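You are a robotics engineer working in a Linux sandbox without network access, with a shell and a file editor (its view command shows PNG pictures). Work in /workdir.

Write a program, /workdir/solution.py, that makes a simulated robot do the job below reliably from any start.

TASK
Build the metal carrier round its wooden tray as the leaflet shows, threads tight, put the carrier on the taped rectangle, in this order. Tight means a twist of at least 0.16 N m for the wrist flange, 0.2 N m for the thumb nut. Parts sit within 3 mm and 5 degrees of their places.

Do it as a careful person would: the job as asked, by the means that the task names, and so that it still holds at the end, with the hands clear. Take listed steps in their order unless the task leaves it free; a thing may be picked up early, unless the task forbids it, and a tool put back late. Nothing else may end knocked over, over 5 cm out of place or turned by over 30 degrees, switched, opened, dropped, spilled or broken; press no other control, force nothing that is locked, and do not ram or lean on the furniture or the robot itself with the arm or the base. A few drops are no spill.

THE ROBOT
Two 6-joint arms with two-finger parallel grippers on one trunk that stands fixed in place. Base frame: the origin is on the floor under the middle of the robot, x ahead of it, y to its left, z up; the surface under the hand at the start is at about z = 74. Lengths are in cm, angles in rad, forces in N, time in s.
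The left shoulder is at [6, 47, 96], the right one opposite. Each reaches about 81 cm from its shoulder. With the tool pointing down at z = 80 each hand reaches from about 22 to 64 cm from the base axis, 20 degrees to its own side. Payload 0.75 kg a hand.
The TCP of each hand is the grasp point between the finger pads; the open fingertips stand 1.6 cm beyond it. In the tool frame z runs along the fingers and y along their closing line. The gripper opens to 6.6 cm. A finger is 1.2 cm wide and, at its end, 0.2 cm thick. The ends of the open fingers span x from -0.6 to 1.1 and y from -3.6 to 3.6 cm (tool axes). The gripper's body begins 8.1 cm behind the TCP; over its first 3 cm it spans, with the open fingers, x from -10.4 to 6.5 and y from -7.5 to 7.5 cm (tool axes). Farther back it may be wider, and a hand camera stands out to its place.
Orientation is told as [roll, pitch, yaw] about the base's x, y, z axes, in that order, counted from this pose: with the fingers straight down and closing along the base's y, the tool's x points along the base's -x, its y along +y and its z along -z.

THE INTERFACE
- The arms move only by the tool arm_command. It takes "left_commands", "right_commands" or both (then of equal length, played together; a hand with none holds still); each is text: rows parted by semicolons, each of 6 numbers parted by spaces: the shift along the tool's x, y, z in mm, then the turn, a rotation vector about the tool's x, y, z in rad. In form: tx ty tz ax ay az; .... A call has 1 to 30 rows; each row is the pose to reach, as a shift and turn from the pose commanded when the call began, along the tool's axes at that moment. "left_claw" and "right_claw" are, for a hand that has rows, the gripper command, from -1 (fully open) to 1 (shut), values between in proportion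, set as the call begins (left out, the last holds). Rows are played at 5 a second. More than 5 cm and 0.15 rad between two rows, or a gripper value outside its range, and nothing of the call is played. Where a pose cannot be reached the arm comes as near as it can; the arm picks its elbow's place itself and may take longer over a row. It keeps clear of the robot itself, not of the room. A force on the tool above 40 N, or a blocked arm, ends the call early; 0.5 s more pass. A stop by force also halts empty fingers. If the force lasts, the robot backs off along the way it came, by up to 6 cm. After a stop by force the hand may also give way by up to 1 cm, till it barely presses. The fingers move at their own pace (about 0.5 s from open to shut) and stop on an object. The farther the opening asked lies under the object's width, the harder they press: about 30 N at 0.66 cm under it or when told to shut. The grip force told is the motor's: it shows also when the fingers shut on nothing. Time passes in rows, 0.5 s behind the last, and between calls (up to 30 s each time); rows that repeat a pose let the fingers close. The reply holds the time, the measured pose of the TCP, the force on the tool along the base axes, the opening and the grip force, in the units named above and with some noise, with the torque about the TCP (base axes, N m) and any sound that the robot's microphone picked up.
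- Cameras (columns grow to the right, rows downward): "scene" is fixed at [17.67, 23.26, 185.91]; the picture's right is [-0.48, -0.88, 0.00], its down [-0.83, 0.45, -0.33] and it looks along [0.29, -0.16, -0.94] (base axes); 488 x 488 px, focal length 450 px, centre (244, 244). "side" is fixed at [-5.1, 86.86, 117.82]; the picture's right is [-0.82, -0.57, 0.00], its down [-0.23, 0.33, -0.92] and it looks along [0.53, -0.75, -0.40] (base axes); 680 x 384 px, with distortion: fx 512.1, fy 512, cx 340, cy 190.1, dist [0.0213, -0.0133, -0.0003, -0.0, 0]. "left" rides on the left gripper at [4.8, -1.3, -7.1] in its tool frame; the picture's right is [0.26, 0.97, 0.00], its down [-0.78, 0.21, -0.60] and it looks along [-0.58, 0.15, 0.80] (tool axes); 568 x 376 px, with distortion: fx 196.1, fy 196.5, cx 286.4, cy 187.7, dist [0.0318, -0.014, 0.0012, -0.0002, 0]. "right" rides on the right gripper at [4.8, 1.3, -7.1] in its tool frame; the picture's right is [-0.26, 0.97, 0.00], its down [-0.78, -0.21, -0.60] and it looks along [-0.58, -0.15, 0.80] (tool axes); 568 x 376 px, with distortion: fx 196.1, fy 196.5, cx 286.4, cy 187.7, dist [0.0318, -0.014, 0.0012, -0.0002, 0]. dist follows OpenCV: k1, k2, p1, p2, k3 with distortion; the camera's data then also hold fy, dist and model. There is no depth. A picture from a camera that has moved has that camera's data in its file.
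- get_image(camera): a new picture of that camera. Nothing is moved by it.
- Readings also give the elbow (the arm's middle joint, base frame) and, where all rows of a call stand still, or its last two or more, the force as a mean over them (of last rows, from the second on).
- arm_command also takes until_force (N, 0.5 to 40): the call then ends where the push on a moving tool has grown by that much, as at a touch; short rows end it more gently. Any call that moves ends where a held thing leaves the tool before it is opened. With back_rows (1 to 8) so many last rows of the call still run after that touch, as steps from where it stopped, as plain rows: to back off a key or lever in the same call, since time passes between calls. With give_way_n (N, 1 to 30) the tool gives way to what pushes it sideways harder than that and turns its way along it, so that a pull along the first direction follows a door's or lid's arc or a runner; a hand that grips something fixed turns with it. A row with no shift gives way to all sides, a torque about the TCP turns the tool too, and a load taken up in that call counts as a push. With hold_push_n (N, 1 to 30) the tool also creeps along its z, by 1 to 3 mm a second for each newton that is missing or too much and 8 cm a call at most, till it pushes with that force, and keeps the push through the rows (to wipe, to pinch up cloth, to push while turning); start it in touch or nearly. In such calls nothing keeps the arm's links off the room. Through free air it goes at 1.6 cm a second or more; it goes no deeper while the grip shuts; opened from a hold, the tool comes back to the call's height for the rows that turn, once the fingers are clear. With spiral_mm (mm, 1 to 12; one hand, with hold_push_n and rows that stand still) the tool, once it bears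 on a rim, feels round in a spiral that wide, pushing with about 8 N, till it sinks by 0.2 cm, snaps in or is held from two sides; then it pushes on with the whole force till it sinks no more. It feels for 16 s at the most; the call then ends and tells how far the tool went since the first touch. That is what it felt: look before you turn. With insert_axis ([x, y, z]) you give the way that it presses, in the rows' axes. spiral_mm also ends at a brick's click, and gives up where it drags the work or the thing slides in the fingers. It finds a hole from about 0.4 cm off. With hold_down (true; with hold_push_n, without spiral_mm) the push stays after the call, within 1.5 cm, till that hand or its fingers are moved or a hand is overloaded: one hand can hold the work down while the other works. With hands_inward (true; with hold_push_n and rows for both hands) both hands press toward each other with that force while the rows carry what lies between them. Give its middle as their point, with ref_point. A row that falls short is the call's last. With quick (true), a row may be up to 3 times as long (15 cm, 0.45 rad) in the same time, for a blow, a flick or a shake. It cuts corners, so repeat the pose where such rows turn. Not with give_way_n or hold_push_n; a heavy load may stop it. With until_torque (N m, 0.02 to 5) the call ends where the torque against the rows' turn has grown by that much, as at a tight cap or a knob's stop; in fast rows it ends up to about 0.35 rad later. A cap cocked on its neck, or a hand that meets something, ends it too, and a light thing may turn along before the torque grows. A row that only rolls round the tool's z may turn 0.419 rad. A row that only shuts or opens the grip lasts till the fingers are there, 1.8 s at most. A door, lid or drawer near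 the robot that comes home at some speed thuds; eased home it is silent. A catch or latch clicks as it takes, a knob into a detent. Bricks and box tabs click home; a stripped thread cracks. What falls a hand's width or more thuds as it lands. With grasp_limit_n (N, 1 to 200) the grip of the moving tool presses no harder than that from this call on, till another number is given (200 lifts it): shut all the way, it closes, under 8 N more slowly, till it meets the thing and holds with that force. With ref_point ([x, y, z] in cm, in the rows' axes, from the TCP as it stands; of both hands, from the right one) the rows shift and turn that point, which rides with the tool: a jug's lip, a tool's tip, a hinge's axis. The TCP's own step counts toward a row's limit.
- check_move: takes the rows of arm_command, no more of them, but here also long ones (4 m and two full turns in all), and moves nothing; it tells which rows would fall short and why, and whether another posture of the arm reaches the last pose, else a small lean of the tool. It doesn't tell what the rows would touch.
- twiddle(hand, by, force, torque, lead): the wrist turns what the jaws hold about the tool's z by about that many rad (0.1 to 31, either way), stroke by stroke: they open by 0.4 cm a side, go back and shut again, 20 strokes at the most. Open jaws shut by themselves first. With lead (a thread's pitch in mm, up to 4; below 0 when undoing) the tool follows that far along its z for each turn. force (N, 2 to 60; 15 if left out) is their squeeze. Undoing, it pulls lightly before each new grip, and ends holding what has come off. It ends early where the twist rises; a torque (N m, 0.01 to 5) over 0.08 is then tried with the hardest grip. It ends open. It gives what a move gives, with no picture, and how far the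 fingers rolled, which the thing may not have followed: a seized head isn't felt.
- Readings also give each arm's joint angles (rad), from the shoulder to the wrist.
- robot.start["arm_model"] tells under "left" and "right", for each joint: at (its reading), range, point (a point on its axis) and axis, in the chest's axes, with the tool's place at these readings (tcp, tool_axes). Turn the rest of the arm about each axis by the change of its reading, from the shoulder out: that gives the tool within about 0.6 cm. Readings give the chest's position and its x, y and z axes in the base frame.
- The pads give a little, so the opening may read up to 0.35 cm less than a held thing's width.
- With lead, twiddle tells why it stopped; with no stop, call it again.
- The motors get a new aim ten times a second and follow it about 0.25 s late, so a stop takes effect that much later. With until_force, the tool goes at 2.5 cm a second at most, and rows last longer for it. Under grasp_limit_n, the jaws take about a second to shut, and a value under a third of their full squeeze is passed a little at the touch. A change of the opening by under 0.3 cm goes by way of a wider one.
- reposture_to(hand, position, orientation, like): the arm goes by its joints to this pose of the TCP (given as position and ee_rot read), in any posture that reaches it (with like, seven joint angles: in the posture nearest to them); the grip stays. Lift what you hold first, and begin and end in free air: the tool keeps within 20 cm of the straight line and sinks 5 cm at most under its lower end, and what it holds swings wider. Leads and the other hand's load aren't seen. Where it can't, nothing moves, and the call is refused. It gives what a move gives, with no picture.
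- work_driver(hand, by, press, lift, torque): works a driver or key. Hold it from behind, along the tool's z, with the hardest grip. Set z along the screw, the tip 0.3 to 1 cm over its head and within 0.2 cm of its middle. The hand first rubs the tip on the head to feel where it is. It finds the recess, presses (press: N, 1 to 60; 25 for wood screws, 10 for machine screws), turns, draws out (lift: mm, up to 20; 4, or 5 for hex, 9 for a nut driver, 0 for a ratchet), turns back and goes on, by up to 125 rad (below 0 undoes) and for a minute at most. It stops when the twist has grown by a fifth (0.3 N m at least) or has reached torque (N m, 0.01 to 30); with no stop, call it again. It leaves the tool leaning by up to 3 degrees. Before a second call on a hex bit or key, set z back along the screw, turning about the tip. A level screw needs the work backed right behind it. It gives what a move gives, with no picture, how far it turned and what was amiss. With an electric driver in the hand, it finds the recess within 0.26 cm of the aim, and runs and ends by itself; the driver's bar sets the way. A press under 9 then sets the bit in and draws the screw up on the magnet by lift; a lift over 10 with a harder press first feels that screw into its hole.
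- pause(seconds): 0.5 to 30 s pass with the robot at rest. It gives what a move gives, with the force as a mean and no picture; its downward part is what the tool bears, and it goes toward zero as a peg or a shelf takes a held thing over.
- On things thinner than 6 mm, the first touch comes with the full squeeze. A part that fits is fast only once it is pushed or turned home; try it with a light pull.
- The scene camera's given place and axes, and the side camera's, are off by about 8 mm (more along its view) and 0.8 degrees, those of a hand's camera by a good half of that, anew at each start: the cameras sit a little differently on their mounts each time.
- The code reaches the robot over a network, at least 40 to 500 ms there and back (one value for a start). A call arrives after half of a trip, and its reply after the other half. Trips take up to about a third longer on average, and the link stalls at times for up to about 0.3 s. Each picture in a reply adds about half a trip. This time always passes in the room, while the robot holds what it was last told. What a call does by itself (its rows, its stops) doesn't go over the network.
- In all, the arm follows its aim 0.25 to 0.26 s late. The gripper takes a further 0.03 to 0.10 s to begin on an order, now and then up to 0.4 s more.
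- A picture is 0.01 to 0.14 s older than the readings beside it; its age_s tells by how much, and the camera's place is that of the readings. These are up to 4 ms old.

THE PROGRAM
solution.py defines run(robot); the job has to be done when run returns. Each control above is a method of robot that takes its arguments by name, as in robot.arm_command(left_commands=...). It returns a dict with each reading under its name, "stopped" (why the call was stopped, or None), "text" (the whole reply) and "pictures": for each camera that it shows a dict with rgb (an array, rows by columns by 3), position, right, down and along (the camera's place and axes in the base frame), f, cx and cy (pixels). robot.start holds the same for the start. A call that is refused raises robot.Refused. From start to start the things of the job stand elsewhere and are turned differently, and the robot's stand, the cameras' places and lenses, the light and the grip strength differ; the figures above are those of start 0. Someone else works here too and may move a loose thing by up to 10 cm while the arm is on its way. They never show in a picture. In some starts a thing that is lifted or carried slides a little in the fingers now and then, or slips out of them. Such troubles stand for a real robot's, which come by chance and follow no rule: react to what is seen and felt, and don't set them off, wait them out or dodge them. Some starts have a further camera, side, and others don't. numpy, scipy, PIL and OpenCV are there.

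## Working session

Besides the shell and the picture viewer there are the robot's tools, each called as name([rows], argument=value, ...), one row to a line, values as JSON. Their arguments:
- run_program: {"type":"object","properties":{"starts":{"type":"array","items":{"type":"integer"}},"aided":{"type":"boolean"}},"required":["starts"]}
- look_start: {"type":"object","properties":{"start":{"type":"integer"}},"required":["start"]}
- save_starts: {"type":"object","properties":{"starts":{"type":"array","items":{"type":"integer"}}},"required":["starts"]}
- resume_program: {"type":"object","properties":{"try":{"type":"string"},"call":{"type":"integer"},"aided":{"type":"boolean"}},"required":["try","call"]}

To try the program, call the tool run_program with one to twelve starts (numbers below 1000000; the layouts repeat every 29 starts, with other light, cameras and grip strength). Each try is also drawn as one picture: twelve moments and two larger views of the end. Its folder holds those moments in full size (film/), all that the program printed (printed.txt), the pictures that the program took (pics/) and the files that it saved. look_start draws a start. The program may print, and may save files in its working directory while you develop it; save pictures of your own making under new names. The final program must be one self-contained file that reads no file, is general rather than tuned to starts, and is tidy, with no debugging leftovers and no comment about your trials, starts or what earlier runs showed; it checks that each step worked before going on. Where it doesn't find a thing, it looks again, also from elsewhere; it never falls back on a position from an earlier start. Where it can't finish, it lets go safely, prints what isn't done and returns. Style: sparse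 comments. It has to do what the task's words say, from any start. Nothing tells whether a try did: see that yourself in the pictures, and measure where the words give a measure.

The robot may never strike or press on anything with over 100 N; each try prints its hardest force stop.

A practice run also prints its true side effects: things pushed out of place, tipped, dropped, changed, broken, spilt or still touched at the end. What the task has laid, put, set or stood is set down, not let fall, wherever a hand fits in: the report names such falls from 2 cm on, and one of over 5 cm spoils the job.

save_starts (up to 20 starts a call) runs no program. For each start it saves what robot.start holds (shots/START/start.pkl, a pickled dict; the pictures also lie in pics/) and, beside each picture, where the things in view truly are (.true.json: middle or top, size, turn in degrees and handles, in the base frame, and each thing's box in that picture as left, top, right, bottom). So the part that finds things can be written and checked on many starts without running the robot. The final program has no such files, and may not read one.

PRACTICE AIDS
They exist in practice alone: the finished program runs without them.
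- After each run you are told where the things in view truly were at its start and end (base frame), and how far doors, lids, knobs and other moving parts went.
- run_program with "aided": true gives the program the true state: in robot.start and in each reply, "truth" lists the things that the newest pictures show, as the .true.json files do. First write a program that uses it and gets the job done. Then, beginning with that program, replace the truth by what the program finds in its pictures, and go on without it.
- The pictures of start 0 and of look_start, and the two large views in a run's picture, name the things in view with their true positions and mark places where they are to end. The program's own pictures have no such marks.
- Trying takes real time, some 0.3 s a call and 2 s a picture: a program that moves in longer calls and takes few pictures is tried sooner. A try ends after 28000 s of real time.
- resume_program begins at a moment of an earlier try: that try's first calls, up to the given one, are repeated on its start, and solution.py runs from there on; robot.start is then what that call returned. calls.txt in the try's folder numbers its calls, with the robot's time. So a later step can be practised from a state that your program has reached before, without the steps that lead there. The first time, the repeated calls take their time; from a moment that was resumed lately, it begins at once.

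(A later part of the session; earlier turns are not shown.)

```bash
cd /workdir && cat src/h_bench.py src/i_hands.py
```

```text
# ---------------------------------------------------------------- finding things

IN_GROOVE = spread(0.12, 0.1, 0.03, 0.001, 0.008, 0.018)


class Bench:
    """The things on the table, and what the cameras tell of them."""

    def __init__(self, robot):
        self.robot, self.sightings, self.mistakes = robot, [], []
        self.left, self.right = self.arms = [Arm(robot, name) for name in SHOULDER]
        self.scene = Eye("scene", View(robot.start["pictures"]["scene"]).told)
        self.things, self.stand, self.table = [], stand_shape(), np.zeros((0, 2))
        self.parked = set()

        def make(name, shape, period, count=1):
            made = [Thing(name, shape, period) for _ in range(count)]
            self.things += made
            return made if count > 1 else made[0]

        self.leaflet = make("leaflet", leaflet_shape(), 2 * PI)
        self.tape = make("rectangle", tape_shape(), PI)
        self.carrier = make("carrier", carrier_shape(), 2 * PI)
        self.tray = make("tray", tray_shape(), PI)
        self.pad = make("pad", pad_shape(), PI)
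        self.rack = make("rack", rack_shape(), PI)
        self.head = make("head", head_shape(), PI)
        self.flange = make("flange", flange_shape(), 0)
        self.nuts = make("nut", nut_shape(), 0, 2)
        self.couplers = make("coupler", coupler_shape(), 0, 2)
        self.cartridges = make("cartridge", cartridge_shape(), 2 * PI, 5)
        self.plates = make("plate", plate_shape(), PI, 2)
        for i, cartridge in enumerate(self.cartridges):
            cartridge.ride(self.pad, Pose((0, PITCH * (i - 2), 1.37)), IN_GROOVE)
        for side, plate in zip(SIDES, self.plates):
            plate.ride(self.rack, Pose((2.5 * side, 0, 1)), spread(0.05, 0.25, 0.03, 0.003, 0.02, 0.01))

    def placed(self, *but):
        return [t for t in self.things if t.known and not any(t.on(b) for b in but)]

    @contextlib.contextmanager
    def supposing(self, *built):
        """Takes (thing, seat) pairs as built in; this and all that is done to the things is undone afterwards."""
        saved = [(t, dict(vars(t))) for t in self.things]
        for thing, seat in built:
            thing.ride(seat.base, seat.rel, seat.play)
        try:
            yield
        finally:
            for thing, state in saved:
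                vars(thing).update(state)

    def picture(self, eye):
        view = View(self.robot.get_image(camera=eye.name)["pictures"][eye.name])
        view.eye, view.q = eye, eye.angles_of(view)
        return view

    def screens(self, view, cam, pose, radius, *but):
        """What may hide a thing of that size and pose, in the camera's frame."""
        out, back, to = [], cam.inv, pose.p - cam.p
        for arm in self.arms:
            if arm is view.eye or arm not in self.parked:
                out.append(((finger_shape if arm is view.eye else hand_shape)(round(arm.width, 1)), back @ arm.pose, 0.12))
        for t in self.placed():
            d = t.pose.p - cam.p
            gap = norm(d - np.clip(d @ to / (to @ to), 0, 1) * to)
            if t not in but and len(t.shape.solids) and gap < radius + t.radius:
                out.append((t.shape, back @ t.pose, 0.06))
        return out

    def fit(self, view, thing, pose, cov, whole=False):
        """Fits a thing near a pose with that covariance; whole takes in what rides on it."""
        cam, J = view.eye.camera(view.q)
        riders = [t for t in self.things if t.base is thing]
        shape = thing.shape
        if whole and riders:
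            shape = Shape().add(shape, Pose())
            shape.spots = thing.shape.spots
            for t in riders:
                shape.add(t.shape, t.rel)
        J = lever(pose.p - cam.p) @ J
        if thing.base is view.eye:
            J[:, :6] = 0
        doubt = 2 * J @ view.eye.cov @ J.T + spread(0.03, 0.03, 0.05, 0.002, 0.002, 0.002)
        others = self.screens(view, cam, pose, thing.radius, thing, *riders)
        others += [(t.shape, cam.inv @ pose @ t.rel, 0.06) for t in riders if not whole]
        fit = Fit(view, shape, cam.inv @ pose, turned(cov + doubt, cam.R.T), others)
        fit.pose, fit.doubt = cam @ fit.rel, doubt
        return fit

    def record(self, view, mark, fit):
        self.sightings.append(Sighting(view, mark, fit))
        recent = [s for s in self.sightings[:-90] if s.mark is None or any(t.mark is s.mark for t in self.things)]
        self.sightings = recent + self.sightings[-90:]
        adjust([*self.arms, self.scene], self.sightings)

    def candidates(self, view, thing, around=None):
        """Fits at the places whose colours suit the thing best."""
        cam = view.eye.camera(view.q)[0]
        step = 0.5 if thing.period == 0 else 1.3
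        xy = grid(np.arange(16, 100, step), np.arange(-85, 80, step))
        if around is not None:
            xy = xy[norm(xy - around[:2], axis=1) < 14]
        at = np.c_[xy, np.full(len(xy), TABLE + 0.5)]
        at = at[view.inside(view.project(cam.inv(at)), -20 * (thing.period > 0)) & (cam.inv(at)[:, 2] > 5)]
        taken = boxes_of((t.shape, t.pose) for t in self.placed(thing))
        at = at[box_gaps(taken, at[:, None], 0) > 0.4] if len(at) else at
        if not len(at):
            return []
        maps = view.soften("colours", max(1, round(0.5 * step * view.f[0] / np.median(norm(at - cam.p, axis=1)))))
        yaws = np.arange(0, max(thing.period, 0.1) - 0.01, PI / 18)
        scores = np.array([tint(view, thing.shape.spots, cam.inv @ flat(*at.T[:2], yaw), maps) for yaw in yaws]).ravel()
        tried = np.c_[np.tile(at[:, :2], (len(yaws), 1)), np.repeat(yaws, len(at))]
        best = np.argsort(-scores)[:3000]
        best = best[peaks(tried[best] * (1, 1, 8), scores[best], 3.0, 5)]
        cov = spread(0.8 * step, 0.8 * step, 0.01, 0.001, 0.001, 0.08 if thing.period else 0.001)
        return [self.fit(view, thing, flat(*tried[i]), cov, True) for i in best if scores[i] > 0.55]

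    def hunt(self, view, thing, around=None, ease=0.0):
        """Looks for a thing all over a picture, or round a point."""
        need = (1.75 if thing.period == 0 else 1.45) - ease
        fits = [f for f in self.candidates(view, thing, around) if f.part > 0.35 and f.share + f.tint > need
                and f.share > 0.65 - ease and all(norm(f.pose.p - p) > 2.5 for t, p in self.mistakes if t is thing)]
        if fits:
            fit = max(fits, key=lambda f: f.score)
            thing.stand(fit.pose)
            self.record(view, thing.mark, fit)
        return bool(fits)

    def spot(self, view, thing, wide=(1, 5), least=0.15):
        """Fits a thing that should be about where it was, and moves it there; None where it does not show."""
        if thing.base is None:
            known = thing.mark.cov
            loose = spread(0.25, 0.25, 0.004, 0.0004, 0.0004, 0.02 if thing.period else 0.0002)
        else:
            known, loose = np.zeros((6, 6)), turned(thing.play, thing.base.pose.R)
        held, fit = thing.base in self.arms, None
        for k in wide:
            again = k > wide[0]
            sag = 0.6 * (again and held)
            new = self.fit(view, thing, thing.pose.shifted(-sag * EZ), known + k * k * loose + spread(0, 0, sag, 0, 0, 0))
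            if new.part < max(least, 0.12 * again):
                break
            if new.share > (fit.share + 0.05 if fit else 0.55) and new.share + 0.4 * new.tint > 0.85 and new.off < 5:
                fit = new
                if sag:
                    thing.home = thing.base.pose.inv @ fit.pose
                if not held:
                    break
        if fit is None:
            return None
        if thing.base is None:
            d = fit.pose.minus(thing.pose) * (1, 1, 0, 0, 0, thing.period > 0)
            if d @ np.linalg.solve(known + fit.doubt + spread(0.07, 0.07, 1, 1, 1, 0.006), d) > 25:
                thing.stand(fit.pose)
            self.record(view, thing.mark, fit)
            reconcile([thing], [view], [(view, thing, fit)])
        else:
            thing.put(fit.pose)
        return fit

    def measure(self, views, thing, near=None):
        """Measures a thing anew, along with what it rides on and with another stack near it."""
        stack = list(dict.fromkeys((near.stack if near else []) + thing.stack))
        fits = [(view, t, self.spot(view, t, (1.5, 4) if t.base else (1, 5), 0.04)) for view in views for t in stack]
        fits = [triple for triple in fits if triple[2]]
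        reconcile(stack, views, fits)
        for some in ([thing], (near or thing).stack):
            if all(t not in some for _, t, _ in fits):
                raise Unseen(some[-1])

    def spot_fingers(self, view):
        arm = view.eye
        cam, J = arm.camera(view.q)
        J = both(cam.R.T) @ lever(arm.pose.p - cam.p) @ J[:, 6:]
        cov = J @ arm.cov[6:, 6:] @ J.T + spread(0.03, 0.03, 0.03, 0.001, 0.001, 0.001)
        fit = Fit(view, finger_shape(round(arm.width, 2)), cam.inv @ arm.pose, cov)
        if fit.share > 0.45:
            self.record(view, None, fit)

    def other(self, arm):
        return next(a for a in self.arms if a is not arm)

    def room(self, arm, *but, width=None):
        """A function of joint angles: the gap between the arm and everything but these things.

        With a width it is for an empty hand opened so far, and the other arm is taken to be out of the way.
        """
        boxes = boxes_of([(self.stand, Pose())] + [(t.shape, t.pose) for t in self.placed(arm, *but)])
        balls = []
        if width is None:
            width = arm.width
            balls = [np.c_[(arm.pose.inv @ t.pose)(t.shape.balls()[:, :3]), t.shape.balls()[:, 3]]
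                     for t in self.placed() if t.on(arm)]
            centres, radii = arm_balls(self.other(arm).name, self.other(arm).angles, OPEN)
            big = radii > 1.2
            cubes = np.tile(I3, (big.sum(), 1, 1)), centres[big], radii[big, None] + 2 * np.ones(3)
            boxes = [np.concatenate(pair) for pair in zip(boxes, cubes)]

        def gaps(q):
            out = [np.zeros(0)]
            for i in range(0, len(q), 24):
                centres, radii = arm_balls(arm.name, q[i:i + 24], width, balls)
                out.append(np.minimum(box_gaps(boxes, centres, radii), (centres[..., 2] - radii).min(-1) - TABLE))
            return np.concatenate(out)
        return gaps

    def margin(self, arm):
        J = arm.camera(arm.q)[1][:3]
        return 1.5 + min(3.5, 2 * np.sqrt(np.trace(J @ arm.cov @ J.T)))

    def go(self, arm, goal, step=3.2):
        """Takes the tool to a pose by a free way."""
        self.parked.discard(arm)
        for _ in range(3):
            legs = route(arm.name, arm.angles, joints(arm.name, goal), self.room(arm), self.margin(arm))
            if legs is None:
                raise Trouble(f"the {arm.name} arm has no free way")
            if arm.follow(legs, step):
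                return
            self.check_hold(arm)
            step = 0.5 * step
        raise Trouble(f"the {arm.name} arm is held up")

    def travel(self, arm, goal):
        if self.other(arm) not in self.parked and not self.holding(self.other(arm)):
            self.park(self.other(arm))
        self.go(arm, goal, 2.4 if self.holding(arm) else 3.2)

    def holding(self, arm):
        return next((t for t in self.things if t.base is arm), None)

    def check_hold(self, arm):
        thing = self.holding(arm)
        if thing and arm.width < 0.6 * arm.grip.width:
            thing.lose()
            arm.bear(0)
            raise Trouble(f"the {thing.name} has slipped out")

    def best(self, arm, poses, cost, gap):
        """Index of the cheapest of the tool poses that the arm can take with that gap to everything, or None."""
        cost = cost + arm.strain(poses)
        order = np.argsort(cost)[:np.isfinite(cost).sum()]
        room = self.room(arm)
        for i in range(0, len(order), 24):
            some = order[i:i + 24]
            free = some[room(joints(arm.name, poses[some])) > gap]
            if len(free):
                return free[0]
        return None

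    def way(self, arm, poses):
        return norm((joints(arm.name, poses) - arm.angles) * (1.5, 1.5, 1, 0.6, 0.6, 0.5), axis=-1)

    def vantages(self, arm, point, near, far, count=1500, slant=0.3):
        """Tool poses from which the hand's camera has a point in plain view."""
        lean = rng.normal(size=(count, 3)) * (slant, slant, 0) * rng.uniform(0, 1.3, (count, 1))
        R = exp(lean) @ Rz(rng.uniform(-PI, PI, count)) @ DOWN
        sight = unit(np.c_[rng.uniform(-0.25, 0.25, count), rng.uniform(-0.55, -0.2, count), np.ones(count)])
        held = arm.mount(sight * rng.uniform(near, far, (count, 1)))
        return Pose(point - (R @ held[..., None])[..., 0], R)

    def park(self, arm, turn=0):
        """Folds the arm to where it hides little of the table from the scene camera."""
        az, radius, z = grid(-SIGN[arm.name] * np.linspace(-0.7, 0.9, 9), (21, 26), (97, 104)).T
        poses = Pose(np.c_[6 + radius * np.cos(az), SHOULDER[arm.name][1] + radius * np.sin(az), z], Rz(az) @ DOWN)
        q = joints(arm.name, poses)
        centres = np.concatenate([arm_balls(arm.name, q, OPEN)[0][:, -15:], chain(arm.name, q)[2][:, 2:4]], 1)
        eye = self.scene.mount.p
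        shade = eye + (centres - eye) * (eye[2] - TABLE) / np.maximum(eye[2] - centres[..., 2:], 1)
        cost = (ramp(shade[..., 0], 14, 26) * ramp(shade[..., 0], 95, 80) * ramp(np.abs(shade[..., 1]), 68, 52)).sum(1)
        cost = cost + 3 * ramp(np.abs(poses.p[:, 1]), 47, 33) + turn * rng.uniform(0, 30, len(q))
        i = self.best(arm, poses, cost + 0.3 * self.way(arm, poses), 3.0)
        if i is not None and self.way(arm, poses[i]) > 0.1:
            self.go(arm, poses[i])
        self.parked.add(arm)

    def outline(self, view):
        """Adds what the picture shows of the table's top."""
        xy = grid(np.arange(16, 100, 0.5), np.arange(-90, 90, 0.5))
        uv = view.project(view.eye.camera(view.q)[0].inv(np.c_[xy, np.full(len(xy), TABLE)]))
        green = (view.pick(view.colours, GROUND, uv, 0) > 0.8).astype(np.uint8).reshape(-1, 360)
        green = cv2.morphologyEx(green, cv2.MORPH_OPEN, np.ones((7, 7), np.uint8))
        pts = np.r_[self.table, xy[green.ravel() > 0]]
        if len(pts) > 50:
            self.table = pts[ConvexHull(pts).vertices]

    def inland(self, xy):
        """How far points lie within the table's edge."""
        sides = ConvexHull(self.table).equations
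        return -(xy[..., :2] @ sides[:, :2].T + sides[:, 2]).max(-1)

    def missing(self):
        return [t for t in self.things if t.base is None and t.mark is None]

    def survey(self):
        """Finds all that is missing in the scene picture, with the arms out of the way."""
        for turn in range(3):
            if self.missing():
                for arm in self.arms:
                    self.park(arm, turn)
                view = self.picture(self.scene)
< truncated lines 305-316 >
...p.argmin(far + rng.uniform(0, 25, len(large)) * (i > 0) - 20 * (np.arange(len(large)) == 0))]
            poses = self.vantages(arm, target.pose.p + EZ, 24, 38, 600)
            poses = poses[np.isfinite(arm.strain(poses))]
            news = [np.linalg.slogdet(np.eye(6) + np.diag([400] * 3 + [2e5] * 3) @ J @ arm.cov @ J.T)[1]
                    for J in (arm.camera(q)[1] for q in joints(arm.name, poses))]
            k = self.best(arm, poses, 1.5 * self.way(arm, poses) - 2 * np.array(news), self.margin(arm) + 1)
            if k is None:
                continue
            self.travel(arm, poses[k])
            view = self.picture(arm)
            if good < 3:
                self.spot_fingers(view)
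            if self.spot(view, target, least=0.3):
                good += 1
                for thing in (self.tape, self.flange, *large, *self.nuts):
                    if thing is not target and thing.mark and norm(thing.pose.p - arm.pose.p) < 32:
                        self.spot(view, thing, (1,), 0.4)
            if good == views:
                return
        raise Trouble(f"the {arm.name} camera does not make out the parts")

    def approach(self, point, near, far, arms, slant=0.3, rate=lambda sights: 4 * (1 - unit(sights)[:, 2])):
        """Brings the camera of one of the arms to where it sees a point well; rate judges the lines of sight."""
        for more, arm in itertools.product((0, 10), arms):
            poses = self.vantages(arm, point, near + more, far + more, int(16000 * slant ** 2), slant)
            poses = poses[np.isfinite(arm.strain(poses))]
            eyes = poses(arm.mount.p)
            cost = self.way(arm, poses) + rate(eyes - point)
            screens = [(t.shape, t.pose) for t in self.placed() if t.radius > 5 and 2 < norm((t.pose.p - point)[:2]) < 30]
            for shape, pose in screens + [(hand_shape(OPEN), self.other(arm).pose)] * bool(self.holding(self.other(arm))):
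                cost += 6 * shape.hides(pose.inv(point + 3 * EZ), pose.inv(eyes), 0.3)
            k = self.best(arm, poses, cost, self.margin(arm) + 0.5)
            if k is not None:
                self.travel(arm, poses[k])
                return arm
        return None

    def look(self, point, near=16, far=26):
        """A picture of a point from the hand that gets there more easily, or None."""
        arms = sorted(self.arms, key=lambda a: norm(point - SHOULDER[a.name]) + 10 * (a in self.parked))
        arm = self.approach(point, near, far, [a for a in arms if not self.holding(a)])
        return arm and self.picture(arm)

    def confirm(self, thing):
        """Tells whether a close look shows a thing where it is thought to be."""
        for _ in range(2):
            view = self.look(thing.pose.p + EZ, 14 + thing.radius, 22 + thing.radius)
            if view and self.spot(view, thing, least=0.25):
                return True
        return False

    def search(self, thing):
        """Views that may show a thing: round its last place, from the scene camera, then all over the table."""
        for _ in range(2 * (thing.last is not None)):
            yield self.look(np.r_[thing.last[:2] + rng.normal(size=2), TABLE], 24, 34)
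        for turn in range(2):
            for arm in self.arms:
                self.park(arm, turn)
            yield self.picture(self.scene)
        for x, y in grid((46, 28, 64), (0, 26, 52, -26, -52)):
            yield self.look(vec(x, y, TABLE), 28, 38)

    def find(self, thing):
        for ease in (0.0, 0.15):
            for view in filter(None, self.search(thing)):
                if self.hunt(view, thing, ease=ease):
                    if self.confirm(thing):
                        return
                    self.mistakes.append((thing, thing.pose.p))
                    thing.mark = None
        raise Trouble(f"the {thing.name} is nowhere to be seen")


# ---------------------------------------------------------------- taking and putting

class Grips:
    """Ways to hold a thing: tool poses in its frame that bring a point of the pads to one of the given points.

    Shut with a skew on a flat thing, the pads bring it into line with them once it is free: that is held.
    """

    def __init__(self, points, yaws, leans, width, gape, above, pad, skews=(0,), askew=20.0, extra=0.0, press=0.0):
        k, yaw, lean, self.skew = grid(range(len(points)), yaws, np.radians(leans), np.radians(skews)).T
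        points, canted = np.array(points, float)[k.astype(int)], Rz(yaw) @ Rx(self.skew)
        points[:, 2] += np.maximum((TIP[2] - pad[2]) * (np.cos(lean) - 1) + 0.46 * np.abs(np.sin(lean)), 0)
        self.pose, self.held = (Pose(points - R @ pad, R) for R in (canted @ Ry(lean) @ DOWN, Rz(yaw) @ Ry(lean) @ DOWN))
        self.up, self.cost = canted[:, :, 2], extra + 2 * lean ** 2 + askew * np.abs(self.skew)
        self.width, self.gape, self.above, self.pad, self.press = width, gape, above, pad, press

    def __getitem__(self, i):
        some = copy.copy(self)
        for name in ("pose", "held", "up", "cost", "skew"):
            setattr(some, name, getattr(self, name)[i])
        return some

    def over(self, pose, height):
        return pose @ self.pose.shifted(height * self.up)


ENDS, ACROSS, ROUND = (0, PI), (-PI / 2, PI / 2), np.arange(24) * PI / 12
LEANS, FAR = np.arange(-45, 46, 15), (-30, -15, 15, 25, 35, 42, 48, 54, 59)
HANDLES = Grips(grid((-HANDLE, HANDLE), (0, -2, 2), [HANDLE_Z]), ACROSS, LEANS[1:-1], 0.95, 3.0, 2.2, vec(0.3, 0, 0.3),
                np.outer(SIDES, (7, 18, 28, 37, 46, 55)).ravel(), 1.0)
HANDLES.cost += 0.5 * np.abs(HANDLES.pose(HANDLES.pad)[:, 1])
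PLATES = Grips(grid([0], (-2.8, -1.9, 1.9, 2.8), [14.15]), ACROSS, LEANS, 0.38, 2.2, 2.1, vec(0.43, 0, 0.65),
               (0, -6, 6, -12, 12, -18, 18, -24, 24, -29, 29))
PLATES.cost += np.abs(PLATES.pose(PLATES.pad)[:, 1]) * np.where(PLATES.skew, 1.5, 0.3)
GRIPS = {
    "carrier": HANDLES[HANDLES.up[:, 0] * HANDLES.pose.p[:, 0] > 0],
    "tray": Grips([(0, s * 8.745, 1.63) for s in SIDES], ENDS, LEANS, 0.35, 1.4, 1.4, vec(0.43, 0, 1.1)),
    "cartridge": Grips([(x, 0, -0.08) for x in (-0.8, -2, -3.2, 0.2)], ENDS, LEANS, 1.85, 2.9, 1.6, vec(0.43, 0, 1.3),
                       (0, -6, 6), 40.0, press=0.15),
    "plate": PLATES,
    "head": Grips([(0, 0, 2.0)], ENDS, LEANS, 3.55, 5.2, 3.2, vec(0.43, 0, 0.7)),
    "nut": Grips([(0, 0, 1.0)], ROUND, [0], 2.45, 3.8, 1.6, vec(0, 0, 0.85)),
    "flange": Grips([(0, 0, 3.1)], ROUND, [0], 4.1, 5.6, 2.1, vec(0, 0, 0.3)),
    "coupler": Grips([(0, 0, 1.8)], ROUND, [0], 1.45, 3.0, 2.5, vec(0.3, 0, 0.5)),
}
FETCHING = {
    "head": Grips([(0, 0, 4.0)], ROUND, FAR[2:], 0.55, 2.0, 1.5, vec(0.43, 0, 1.1), extra=8),
    "nut": Grips([(0, 0, 1.0)], ROUND, FAR, 2.45, 3.8, 1.6, vec(0.43, 0, 1.1)),
    "flange": Grips([(0, 0, 3.1)], ROUND, FAR, 4.1, 5.6, 1.9, vec(0.43, 0, 0.8)),
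    "coupler": Grips([(0, 0, z) for z in (2.0, 2.6)], ROUND, FAR, 1.4, 3.0, 1.9, vec(0.43, 0, 0.9)),
}
IN_HAND = spread(0.12, 0.05, 0.12, 0.01, 0.025, 0.01)
WEIGHTS = {"tray": 0.8, "cartridge": 0.6, "plate": 1.6, "head": 4.0}


def variants(thing):
    """The turns about the upright that leave a thing as it is."""
    return Pose(R=Rz(np.arange(0, 2 * PI - 0.01, thing.period or PI / 12)))


class Hands(Bench):
    """Picks things up, sets them down, and passes them over the table from arm to arm."""

    def effort(self, arm, poses, height):
        return np.maximum(arm.strain(poses), arm.strain(poses.shifted(height * EZ)))

    def passable(self, arm, room, poses, way):
        """Which tool poses the hand can come to from that far off."""
        free, way = np.ones(len(poses.p), bool), way + 0 * poses.p
        for share in (0, 0.4, 1):
            free[free] = room(joints(arm.name, poses[free].shifted(share * way[free]))) > -0.03
        return free

    def usable(self, arm, thing, grips, pose):
        """Those of the grips by which an arm can take a thing at that pose, the cheapest first."""
        grips, height = grips[:], grips.above + 1
        grips.cost = grips.cost + self.effort(arm, pose @ grips.pose, height)
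        grips = grips[np.argsort(grips.cost)[:min(160, np.isfinite(grips.cost).sum())]]
        room = self.room(arm, *[thing] * (thing is not self.carrier), width=grips.gape)
        return grips[self.passable(arm, room, pose @ grips.pose, height * grips.up @ pose.R.T)]

    def landing(self, arm, thing, grips, targets, height, gape):
        """Cost, grip and target of the cheapest way to put a thing, held by one of the grips, at one of the targets."""
        k, g = grid(range(len(targets.p)), range(len(grips.cost))).T.astype(int)
        poses = targets[k] @ grips.held[g]
        cost = grips.cost[g] + self.effort(arm, poses, height)
        order = np.argsort(cost)[:np.isfinite(cost).sum()]
        room = self.room(arm, thing, width=gape - 0.35)
        for some in np.split(order, range(24, len(order), 24)):
            for i in some[self.passable(arm, room, poses[some], height * EZ)]:
                return cost[i], grips[g[i]], k[i]
        return np.inf, None, None

    def come_to(self, arm, thing, grip):
        """Brings the open fingers round a thing."""
        if abs(arm.width - grip.gape) > 0.2:
            arm.jaws(grip.gape)
        self.travel(arm, grip.over(thing.pose, grip.above + 1))
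        for _ in range(3):
            self.measure([self.picture(arm)], thing)
            goal, over = (grip.over(thing.pose, height) for height in (0, grip.above))
            if not np.isfinite(arm.strain(goal)) or self.room(arm, thing, width=grip.gape)(joints(arm.name, goal)[None]) < -0.3:
                raise Trouble(f"the {thing.name} has to be taken another way")
            near = norm((arm.pose.p - over.p)[:2]) < 0.5 + norm(grip.up[:2])
            arm.line(over, 0.8)
            if near:
                break
        arm.settle(over, within=0.15, height=0.4, tries=3)
        if not any(arm.line(goal, 0.6, free=False) and arm.pose.p[2] < goal.p[2] + 0.4 for _ in range(2)):
            raise Trouble(f"the fingers do not get round the {thing.name}")
        arm.settle(goal, within=0.11, height=0.12 + grip.press, tries=4)
        if grip.press:
            arm.line(arm.pose.shifted(-grip.press * EZ), 0.3, free=False)

    def grasp(self, arm, thing, grip):
        self.come_to(arm, thing, grip)
        gently = grip.skew and thing in self.plates
        arm.jaws(0, 8 if gently else 5, grasp_limit_n=8 if gently else 200)
        if not -0.35 < arm.width - grip.width < 0.3 + 2 * abs(grip.skew) * bool(gently):
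            raise Trouble(f"the fingers miss the {thing.name}")
        arm.grip = grip

    def take(self, arm, thing, grip, lift=3.8):
        self.grasp(arm, thing, grip)
        thing.origin = copy.copy(thing)
        rel = grip.held.inv if grip.skew else arm.pose.inv @ thing.pose
        rel = rel.shifted(-rel(grip.held(grip.pad))[1] * EY)
        swing = lever(rel.p - grip.pad)
        thing.ride(arm, rel, swing @ IN_HAND @ swing.T * (1 if thing.period else 0.3))
        arm.bear(WEIGHTS.get(thing.name, 0.3))
        arm.rise(lift, 0.5)
        if grip.skew:
            arm.jaws(0, 4, grasp_limit_n=200)
        self.check_hold(arm)
        self.measure([self.picture(arm)], thing)

    def let_go(self, arm, opening, height):
        arm.bear(0)
        arm.rest()
        arm.jaws(opening, 4, grasp_limit_n=200)
        arm.rise(height, 0.6)

    def set_down(self, arm, target):
        thing = self.holding(arm)
        self.travel(arm, (target @ thing.rel.inv).shifted(2.8 * EZ))
        self.check_hold(arm)
        self.measure([self.picture(arm)], thing)
        goal = target @ thing.rel.inv
        arm.line(goal.shifted(0.8 * EZ), 0.8)
        arm.line(goal.shifted(-0.25 * EZ), 0.35, free=False)
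        thing.stand(thing.pose)
        self.let_go(arm, arm.grip.gape, arm.grip.above + 1)
        self.measure([self.picture(arm)], thing)

    def free_spots(self, thing, keep_out=()):
        """Poses at which a thing would stand clear of the table's edge, of the other things and of these shapes."""
        lo, hi = self.table.min(0), self.table.max(0)
        at = grid(np.arange(lo[0], hi[0], 2.0), np.arange(lo[1], hi[1], 2.0), np.arange(0, thing.period or 0.1, PI / 12))
        at = at[np.min([norm(at[:, :2] - s[:2], axis=1) for s in SHOULDER.values()], 0) < 66]
        x, y = thing.shape.boxes[0, 1, :2]
        line, spots = np.linspace((y - x, 0, 1), (x - y, 0, 1), 1 + int(x - y)), flat(*at.T)
        spots = spots[self.inland(spots(line)).min(1) > y + 1.5]
        boxes = boxes_of([(t.shape, t.pose) for t in self.placed(thing, *self.arms)] + list(keep_out))
        return spots[np.concatenate([box_gaps(boxes, spots[i:i + 300](line), y) for i in range(0, len(spots.p), 300)]) > 2.3]

    def relay(self, thing, taker, suits=lambda pose: True, keep_out=()):
        """Moves a thing to where the taker gets it best, or else nearer to that arm; tells whether it could."""
        spots, turns = self.free_spots(thing, keep_out), variants(thing)[::1 if thing.period else 2]
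        worth = np.min([g.cost + taker.strain(spots @ g.pose) for g in GRIPS[thing.name][::1 if thing.period else 6]], 0)
        worth = np.minimum(worth + 0.02 * norm(spots.p - thing.pose.p, axis=1), norm(spots.p - SHOULDER[taker.name], axis=1) / 3)
        plans = []
        for arm, kind in itertools.product(self.arms, (GRIPS, FETCHING)):
            grips = self.usable(arm, thing, kind[thing.name], thing.pose) if thing.name in kind else ()
            if not thing.period:
                grips = grips[np.sort(np.unique(grips.held.R[:, 2].round(2), axis=0, return_index=True)[1])]
            near = np.flatnonzero(norm((spots.p - SHOULDER[arm.name])[:, :2], axis=1) < 73)
            near = near[np.argsort(worth[near])[:700]]
            for grip in grips[:6]:
                cost = worth[near] + 0.4 * (grip.cost + arm.strain(spots[near][:, None] @ turns @ grip.held).min(1))
                plans += [(c, i, arm, grip) for c, i in zip(cost, near) if c < np.inf]
        tried, chosen = [], None
        for _, i, arm, grip in sorted(plans, key=lambda plan: plan[0]):
            key = np.r_[spots.p[i, :2], 8 * spots[i].yaw, 9 * (arm is taker), 9 * grip.held.R[2]]
            if tried and norm(key - tried, axis=1).min() < 3.5:
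                continue
            tried.append(key)
            k = self.landing(arm, thing, grip[None], spots[i] @ turns, 2.5, grip.gape)[2]
            if k is not None and suits(spots[i]):
                chosen = arm, grip, spots[i] @ turns[k]
                break
            if k is not None and not chosen and norm(spots.p[i] - thing.pose.p) > 6:
                chosen = arm, grip, spots[i] @ turns[k]
            if len(tried) > (80 if chosen else 400):
                break
        if chosen:
            arm, grip, target = chosen
            self.take(arm, thing, grip)
            self.set_down(arm, target)
        return bool(chosen)
```

```bash
cd /workdir && sed -n 300,320p src/h_bench.py; cat src/j_carrier.py
```

```text
        for turn in range(3):
            if self.missing():
                for arm in self.arms:
                    self.park(arm, turn)
                view = self.picture(self.scene)
                for ease in (0.0, 0.1 * turn + 0.1):
                    for thing in self.missing():
                        self.hunt(view, thing, ease=ease)
                self.outline(view)

    def calibrate(self, arm, views=7):
        """Looks at the large things from many sides, to learn the errors of the arm's readings."""
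        large = [t for t in (self.carrier, self.tray, self.head, self.rack) if t.mark]
        good = 0
        for i in range(2 * views):
            far = norm([(t.pose.p - SHOULDER[arm.name])[:2] for t in large], axis=1)
            target = large[np.argmin(far + rng.uniform(0, 25, len(large)) * (i > 0) - 20 * (np.arange(len(large)) == 0))]
            poses = self.vantages(arm, target.pose.p + EZ, 24, 38, 600)
            poses = poses[np.isfinite(arm.strain(poses))]
            news = [np.linalg.slogdet(np.eye(6) + np.diag([400] * 3 + [2e5] * 3) @ J @ arm.cov @ J.T)[1]
                    for J in (arm.camera(q)[1] for q in joints(arm.name, poses))]


# ---------------------------------------------------------------- sliding the carrier

FOOT = np.array([(-10.6, -9.4), (-4, -10.8), (4, -10.8), (10.6, -9.4), (10.6, -5), (13.6, -4.5), (13.6, 4.5), (10.6, 5),
                 (10.6, 9.4), (-10.6, 9.4), (-10.6, 5), (-13.6, 4.5), (-13.6, -4.5), (-10.6, -5)])
FOOT = np.r_[np.linspace(FOOT, np.roll(FOOT, 1, 0), 4, endpoint=False).reshape(-1, 2), grid((-5, 5), (-5, 5))]
FOOT = np.c_[FOOT, np.full(len(FOOT), 0.2)]


def glide(*poses):
    """Table poses in small steps from one of these to the next."""
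    out = [np.r_[poses[0].p[:2], poses[0].yaw][None]]
    for pose in poses[1:]:
        last = out[-1][-1]
        d = np.r_[pose.p[:2] - last[:2], wrap(pose.yaw - last[2])]
        out.append(np.linspace(last, last + d, 2 + int(norm(d * (1, 1, 13)) / 0.7))[1:])
    return flat(*np.vstack(out).T)


def trail(start, goal, side, bow):
    """Table poses along a curve on which the carrier follows the handle on that side like a trailer."""
    t = np.linspace(0, 1, 90)[:, None]
    pull = side * norm(goal.p - start.p) / 3
    a, b, c, d = start.p, start.p + bow[0] * pull * start.R[:, 0], goal.p - bow[1] * pull * goal.R[:, 0], goal.p
    at = (1 - t) ** 3 * a + 3 * t * (1 - t) ** 2 * b + 3 * t * t * (1 - t) * c + t ** 3 * d
    heading = side * ((1 - t) ** 2 * (b - a) + 2 * t * (1 - t) * (c - b) + t * t * (d - c))
    return flat(*at.T[:2], np.arctan2(heading[:, 1], heading[:, 0]))


class Mover(Hands):
    """Slides the carrier over the table by its handles."""

    def loose(self):
        return [t for t in (self.head, self.flange, *self.nuts, *self.couplers) if t.mark]

    def berth(self, poses):
        """The gap between the carrier at these poses and the table's edge or the things that stay where they are."""
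        boxes = boxes_of((t.shape, t.pose) for t in self.placed(self.carrier, *self.arms, *self.loose()))
        gaps = [box_gaps(boxes, poses[i:i + 200](FOOT), 0) for i in range(0, len(poses.p), 200)]
        return np.minimum(np.concatenate(gaps), self.inland(poses.p) - 10.5)

    def course(self, goal, tries=1):
        """Of so many free paths for the carrier the one with the least in its way, or None."""
        start, paths = self.carrier.pose, []
        need = min(1.5, self.berth(start[None])[0] - 0.2, self.berth(goal[None])[0] - 0.2)
        for wide in np.linspace(0, 9, 30):
            middle = start.nudged(0.5 * goal.minus(start) + wide * rng.normal(size=6) * (1, 1, 0, 0, 0, 0.04))
            path = glide(start, middle, goal)
            if len(paths) < tries and self.berth(path).min() > need:
                paths.append(path)
        return min(paths, key=lambda path: len(path.p) + 25 * len(self.in_way(path)), default=None)

    def swept(self, path):
        return [(self.carrier.shape, pose) for pose in path[::-3]]

    def in_way(self, path):
        boxes = boxes_of(self.swept(path))
        return [t for t in self.loose() if box_gaps(boxes, t.pose(t.shape.balls()[:, :3]), t.shape.balls()[:, 3]) < 1.2]

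    def towing(self, path, side=0):
        """The arm and grip that take the carrier farthest along a path, and through how many of its poses."""
        plans = []
        for arm in self.arms:
            grips = self.usable(arm, self.carrier, GRIPS["carrier"], path[0])
            for grip in grips[side * grips.pose.p[:, 0] >= 0]:
                cost = grip.cost + arm.strain(path @ grip.pose)
                n = np.argmax(np.r_[cost, np.inf] > max(7, cost[0] + 1))
                plans.append((cost[:n].max() - 30 * n / len(cost), n, arm, grip))
        best = None
        for score, n, arm, grip in sorted(plans, key=lambda plan: plan[0])[:40]:
            if best and best[0] <= score:
                break
            gaps = self.room(arm, self.carrier, width=grip.gape)(joints(arm.name, path[:n] @ grip.pose))
            free = np.argmax(np.r_[gaps, -9] < min(0.8, gaps[0] - 0.2))
            score += 30 * (n - free) / len(path.p)
            if free >= min(5, len(path.p)) and not (best and best[0] <= score):
                best = score, arm, grip, free
        return best and best[1:]

    def drag(self, path, side=0, within=0.6):
        """Slides the carrier along a path for as far as one grip takes it and it keeps to the path."""
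        carrier = self.carrier
        plan = self.towing(path, side) or self.towing(path)
        if not plan:
            raise Trouble("neither hand gets at the carrier's handles")
        arm, grip, n = plan
        self.grasp(arm, carrier, grip)
        rel, handle = carrier.pose.inv @ arm.pose, grip.pose(grip.pad)

        def pull(poses):
            done = arm.follow([np.r_[[arm.angles], joints(arm.name, poses @ rel)]], 0.7, free=False)
            carrier.stand(arm.pose @ rel.inv, 0.6, 0.06)
            self.measure([self.picture(arm)], carrier)
            return done and arm.width > 0.5 and norm(arm.pose(grip.pad) - carrier.pose(handle)) < 1.5

        try:
            for i in range(1, n, 20):
                stretch_of = path[i:min(i + 20, n)]
                if not pull(stretch_of) or norm(carrier.pose.minus(stretch_of[-1]) * (1, 1, 0, 0, 0, 13)) > 3.5:
                    return
            lead = np.zeros(3)
            for _ in range(4 * (n == len(path.p))):
                miss = (path[-1](handle) - carrier.pose(handle)) * (1, 1, 0)
                lead = lead + 0.8 * miss
                if norm(miss) < within or not pull(glide(carrier.pose, path[-1].shifted(lead))[1:]):
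                    return
        finally:
            arm.rest()
            arm.jaws(grip.gape, 4)
            arm.line(arm.pose.shifted((grip.above + 0.5) * carrier.pose.R @ grip.up), 0.8, free=False)

    def review(self):
        """Makes sure from above that the loose things still are where they were."""
        for arm in self.arms:
            self.park(arm)
        view = self.picture(self.scene)
        for thing in [t for t in (self.carrier, self.tray, *self.loose()) if t.mark]:
            fit = self.fit(view, thing, thing.pose, thing.mark.cov + spread(0.3, 0.3, 0.01, 0.001, 0.001, 0.01), True)
            if (fit.part < 0.3 or fit.share + fit.tint < 1.4) and not self.confirm(thing):
                thing.lose()
                self.find(thing)

    def shift_carrier(self, goal):
        path, drags = None, 0
        for _ in range(12):
            if norm(goal.minus(self.carrier.pose) * (1, 1, 0, 0, 0, 13)) < 1.6 + 0.5 * drags:
                return
            self.review()
            path = path or self.course(goal, 12)
            if path is None:
                raise Trouble("the carrier has no free way")
            blocking = self.in_way(path)
            if not blocking:
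                self.drag(path)
                drags += 1
            if not any([self.relay(thing, self.builder, keep_out=self.swept(path)) for thing in blocking]):
                path = None
        raise Trouble("the carrier does not get to its place")

    def station(self, cost, suits):
        """The cheapest free place for the carrier that suits; cost rates an array of poses."""
        now = self.carrier.pose
        spots = flat(*grid(np.arange(26, 66, 1.5), np.arange(-45, 46, 1.5), now.yaw + np.arange(-7, 8) * PI / 12).T)
        price = cost(spots) + 0.03 * norm(spots.p - now.p, axis=1) + 0.8 * np.abs(wrap(spots.yaw - now.yaw))
        order = np.argsort(price)[:min(9000, np.isfinite(price).sum())]
        spots, price = spots[order], price[order]
        gap = self.berth(spots)
        price = np.where(gap > 1.2, price + np.maximum(3.5 - gap, 0), np.inf)
        for i in peaks(np.c_[spots.p, 12 * spots.R[:, :2, 0]], -price, 2.5, 60):
            if self.course(spots[i]) is not None:
                with self.supposing():
                    for thing in self.in_way(spots[i][None]):
                        thing.lose()
                    self.carrier.stand(spots[i])
                    if suits():
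                        return spots[i]
        raise Trouble("there is no place to build the carrier")

    def deliver(self):
        """Slides the carrier onto the middle of the rectangle."""
        carrier, handles = self.carrier, vec((-HANDLE, 0, 0), (HANDLE, 0, 0))
        self.confirm(self.tape)
        for _ in range(12):
            goals = self.tape.pose @ variants(self.tape) @ Pose((0, 0.7, 0))
            start = carrier.pose
            goal = goals[np.argmax(goals.R[:, :, 0] @ start.R[:, 0])]
            misses = norm((goal(handles) - start(handles))[:, :2], axis=1)
            if misses.max() < 0.3:
                return
            path, side = glide(start, goal), SIDES[misses.argmax()]
            if norm(goal.p - start.p) > 12:
                side = np.sign((goal.p - start.p) @ goal.R[:, 0])
                paths = [trail(start, goal, side, bow) for bow in grid((1, 0.7, 0.45), (1, 1.4))]
                path = max(paths, key=lambda poses: min(self.berth(poses).min(), 1))
                if self.berth(path).min() < 0:
                    path, side = self.course(goal), 0
            self.drag(path, side, 0.12)
            view = self.look(carrier.pose.p + 6 * EZ, 30, 38) if norm(goal.p - carrier.pose.p) < 6 else None
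            if view:
                self.spot(view, self.tape)
                self.measure([view], carrier)
        raise Trouble("the carrier does not come to rest on the rectangle")
```

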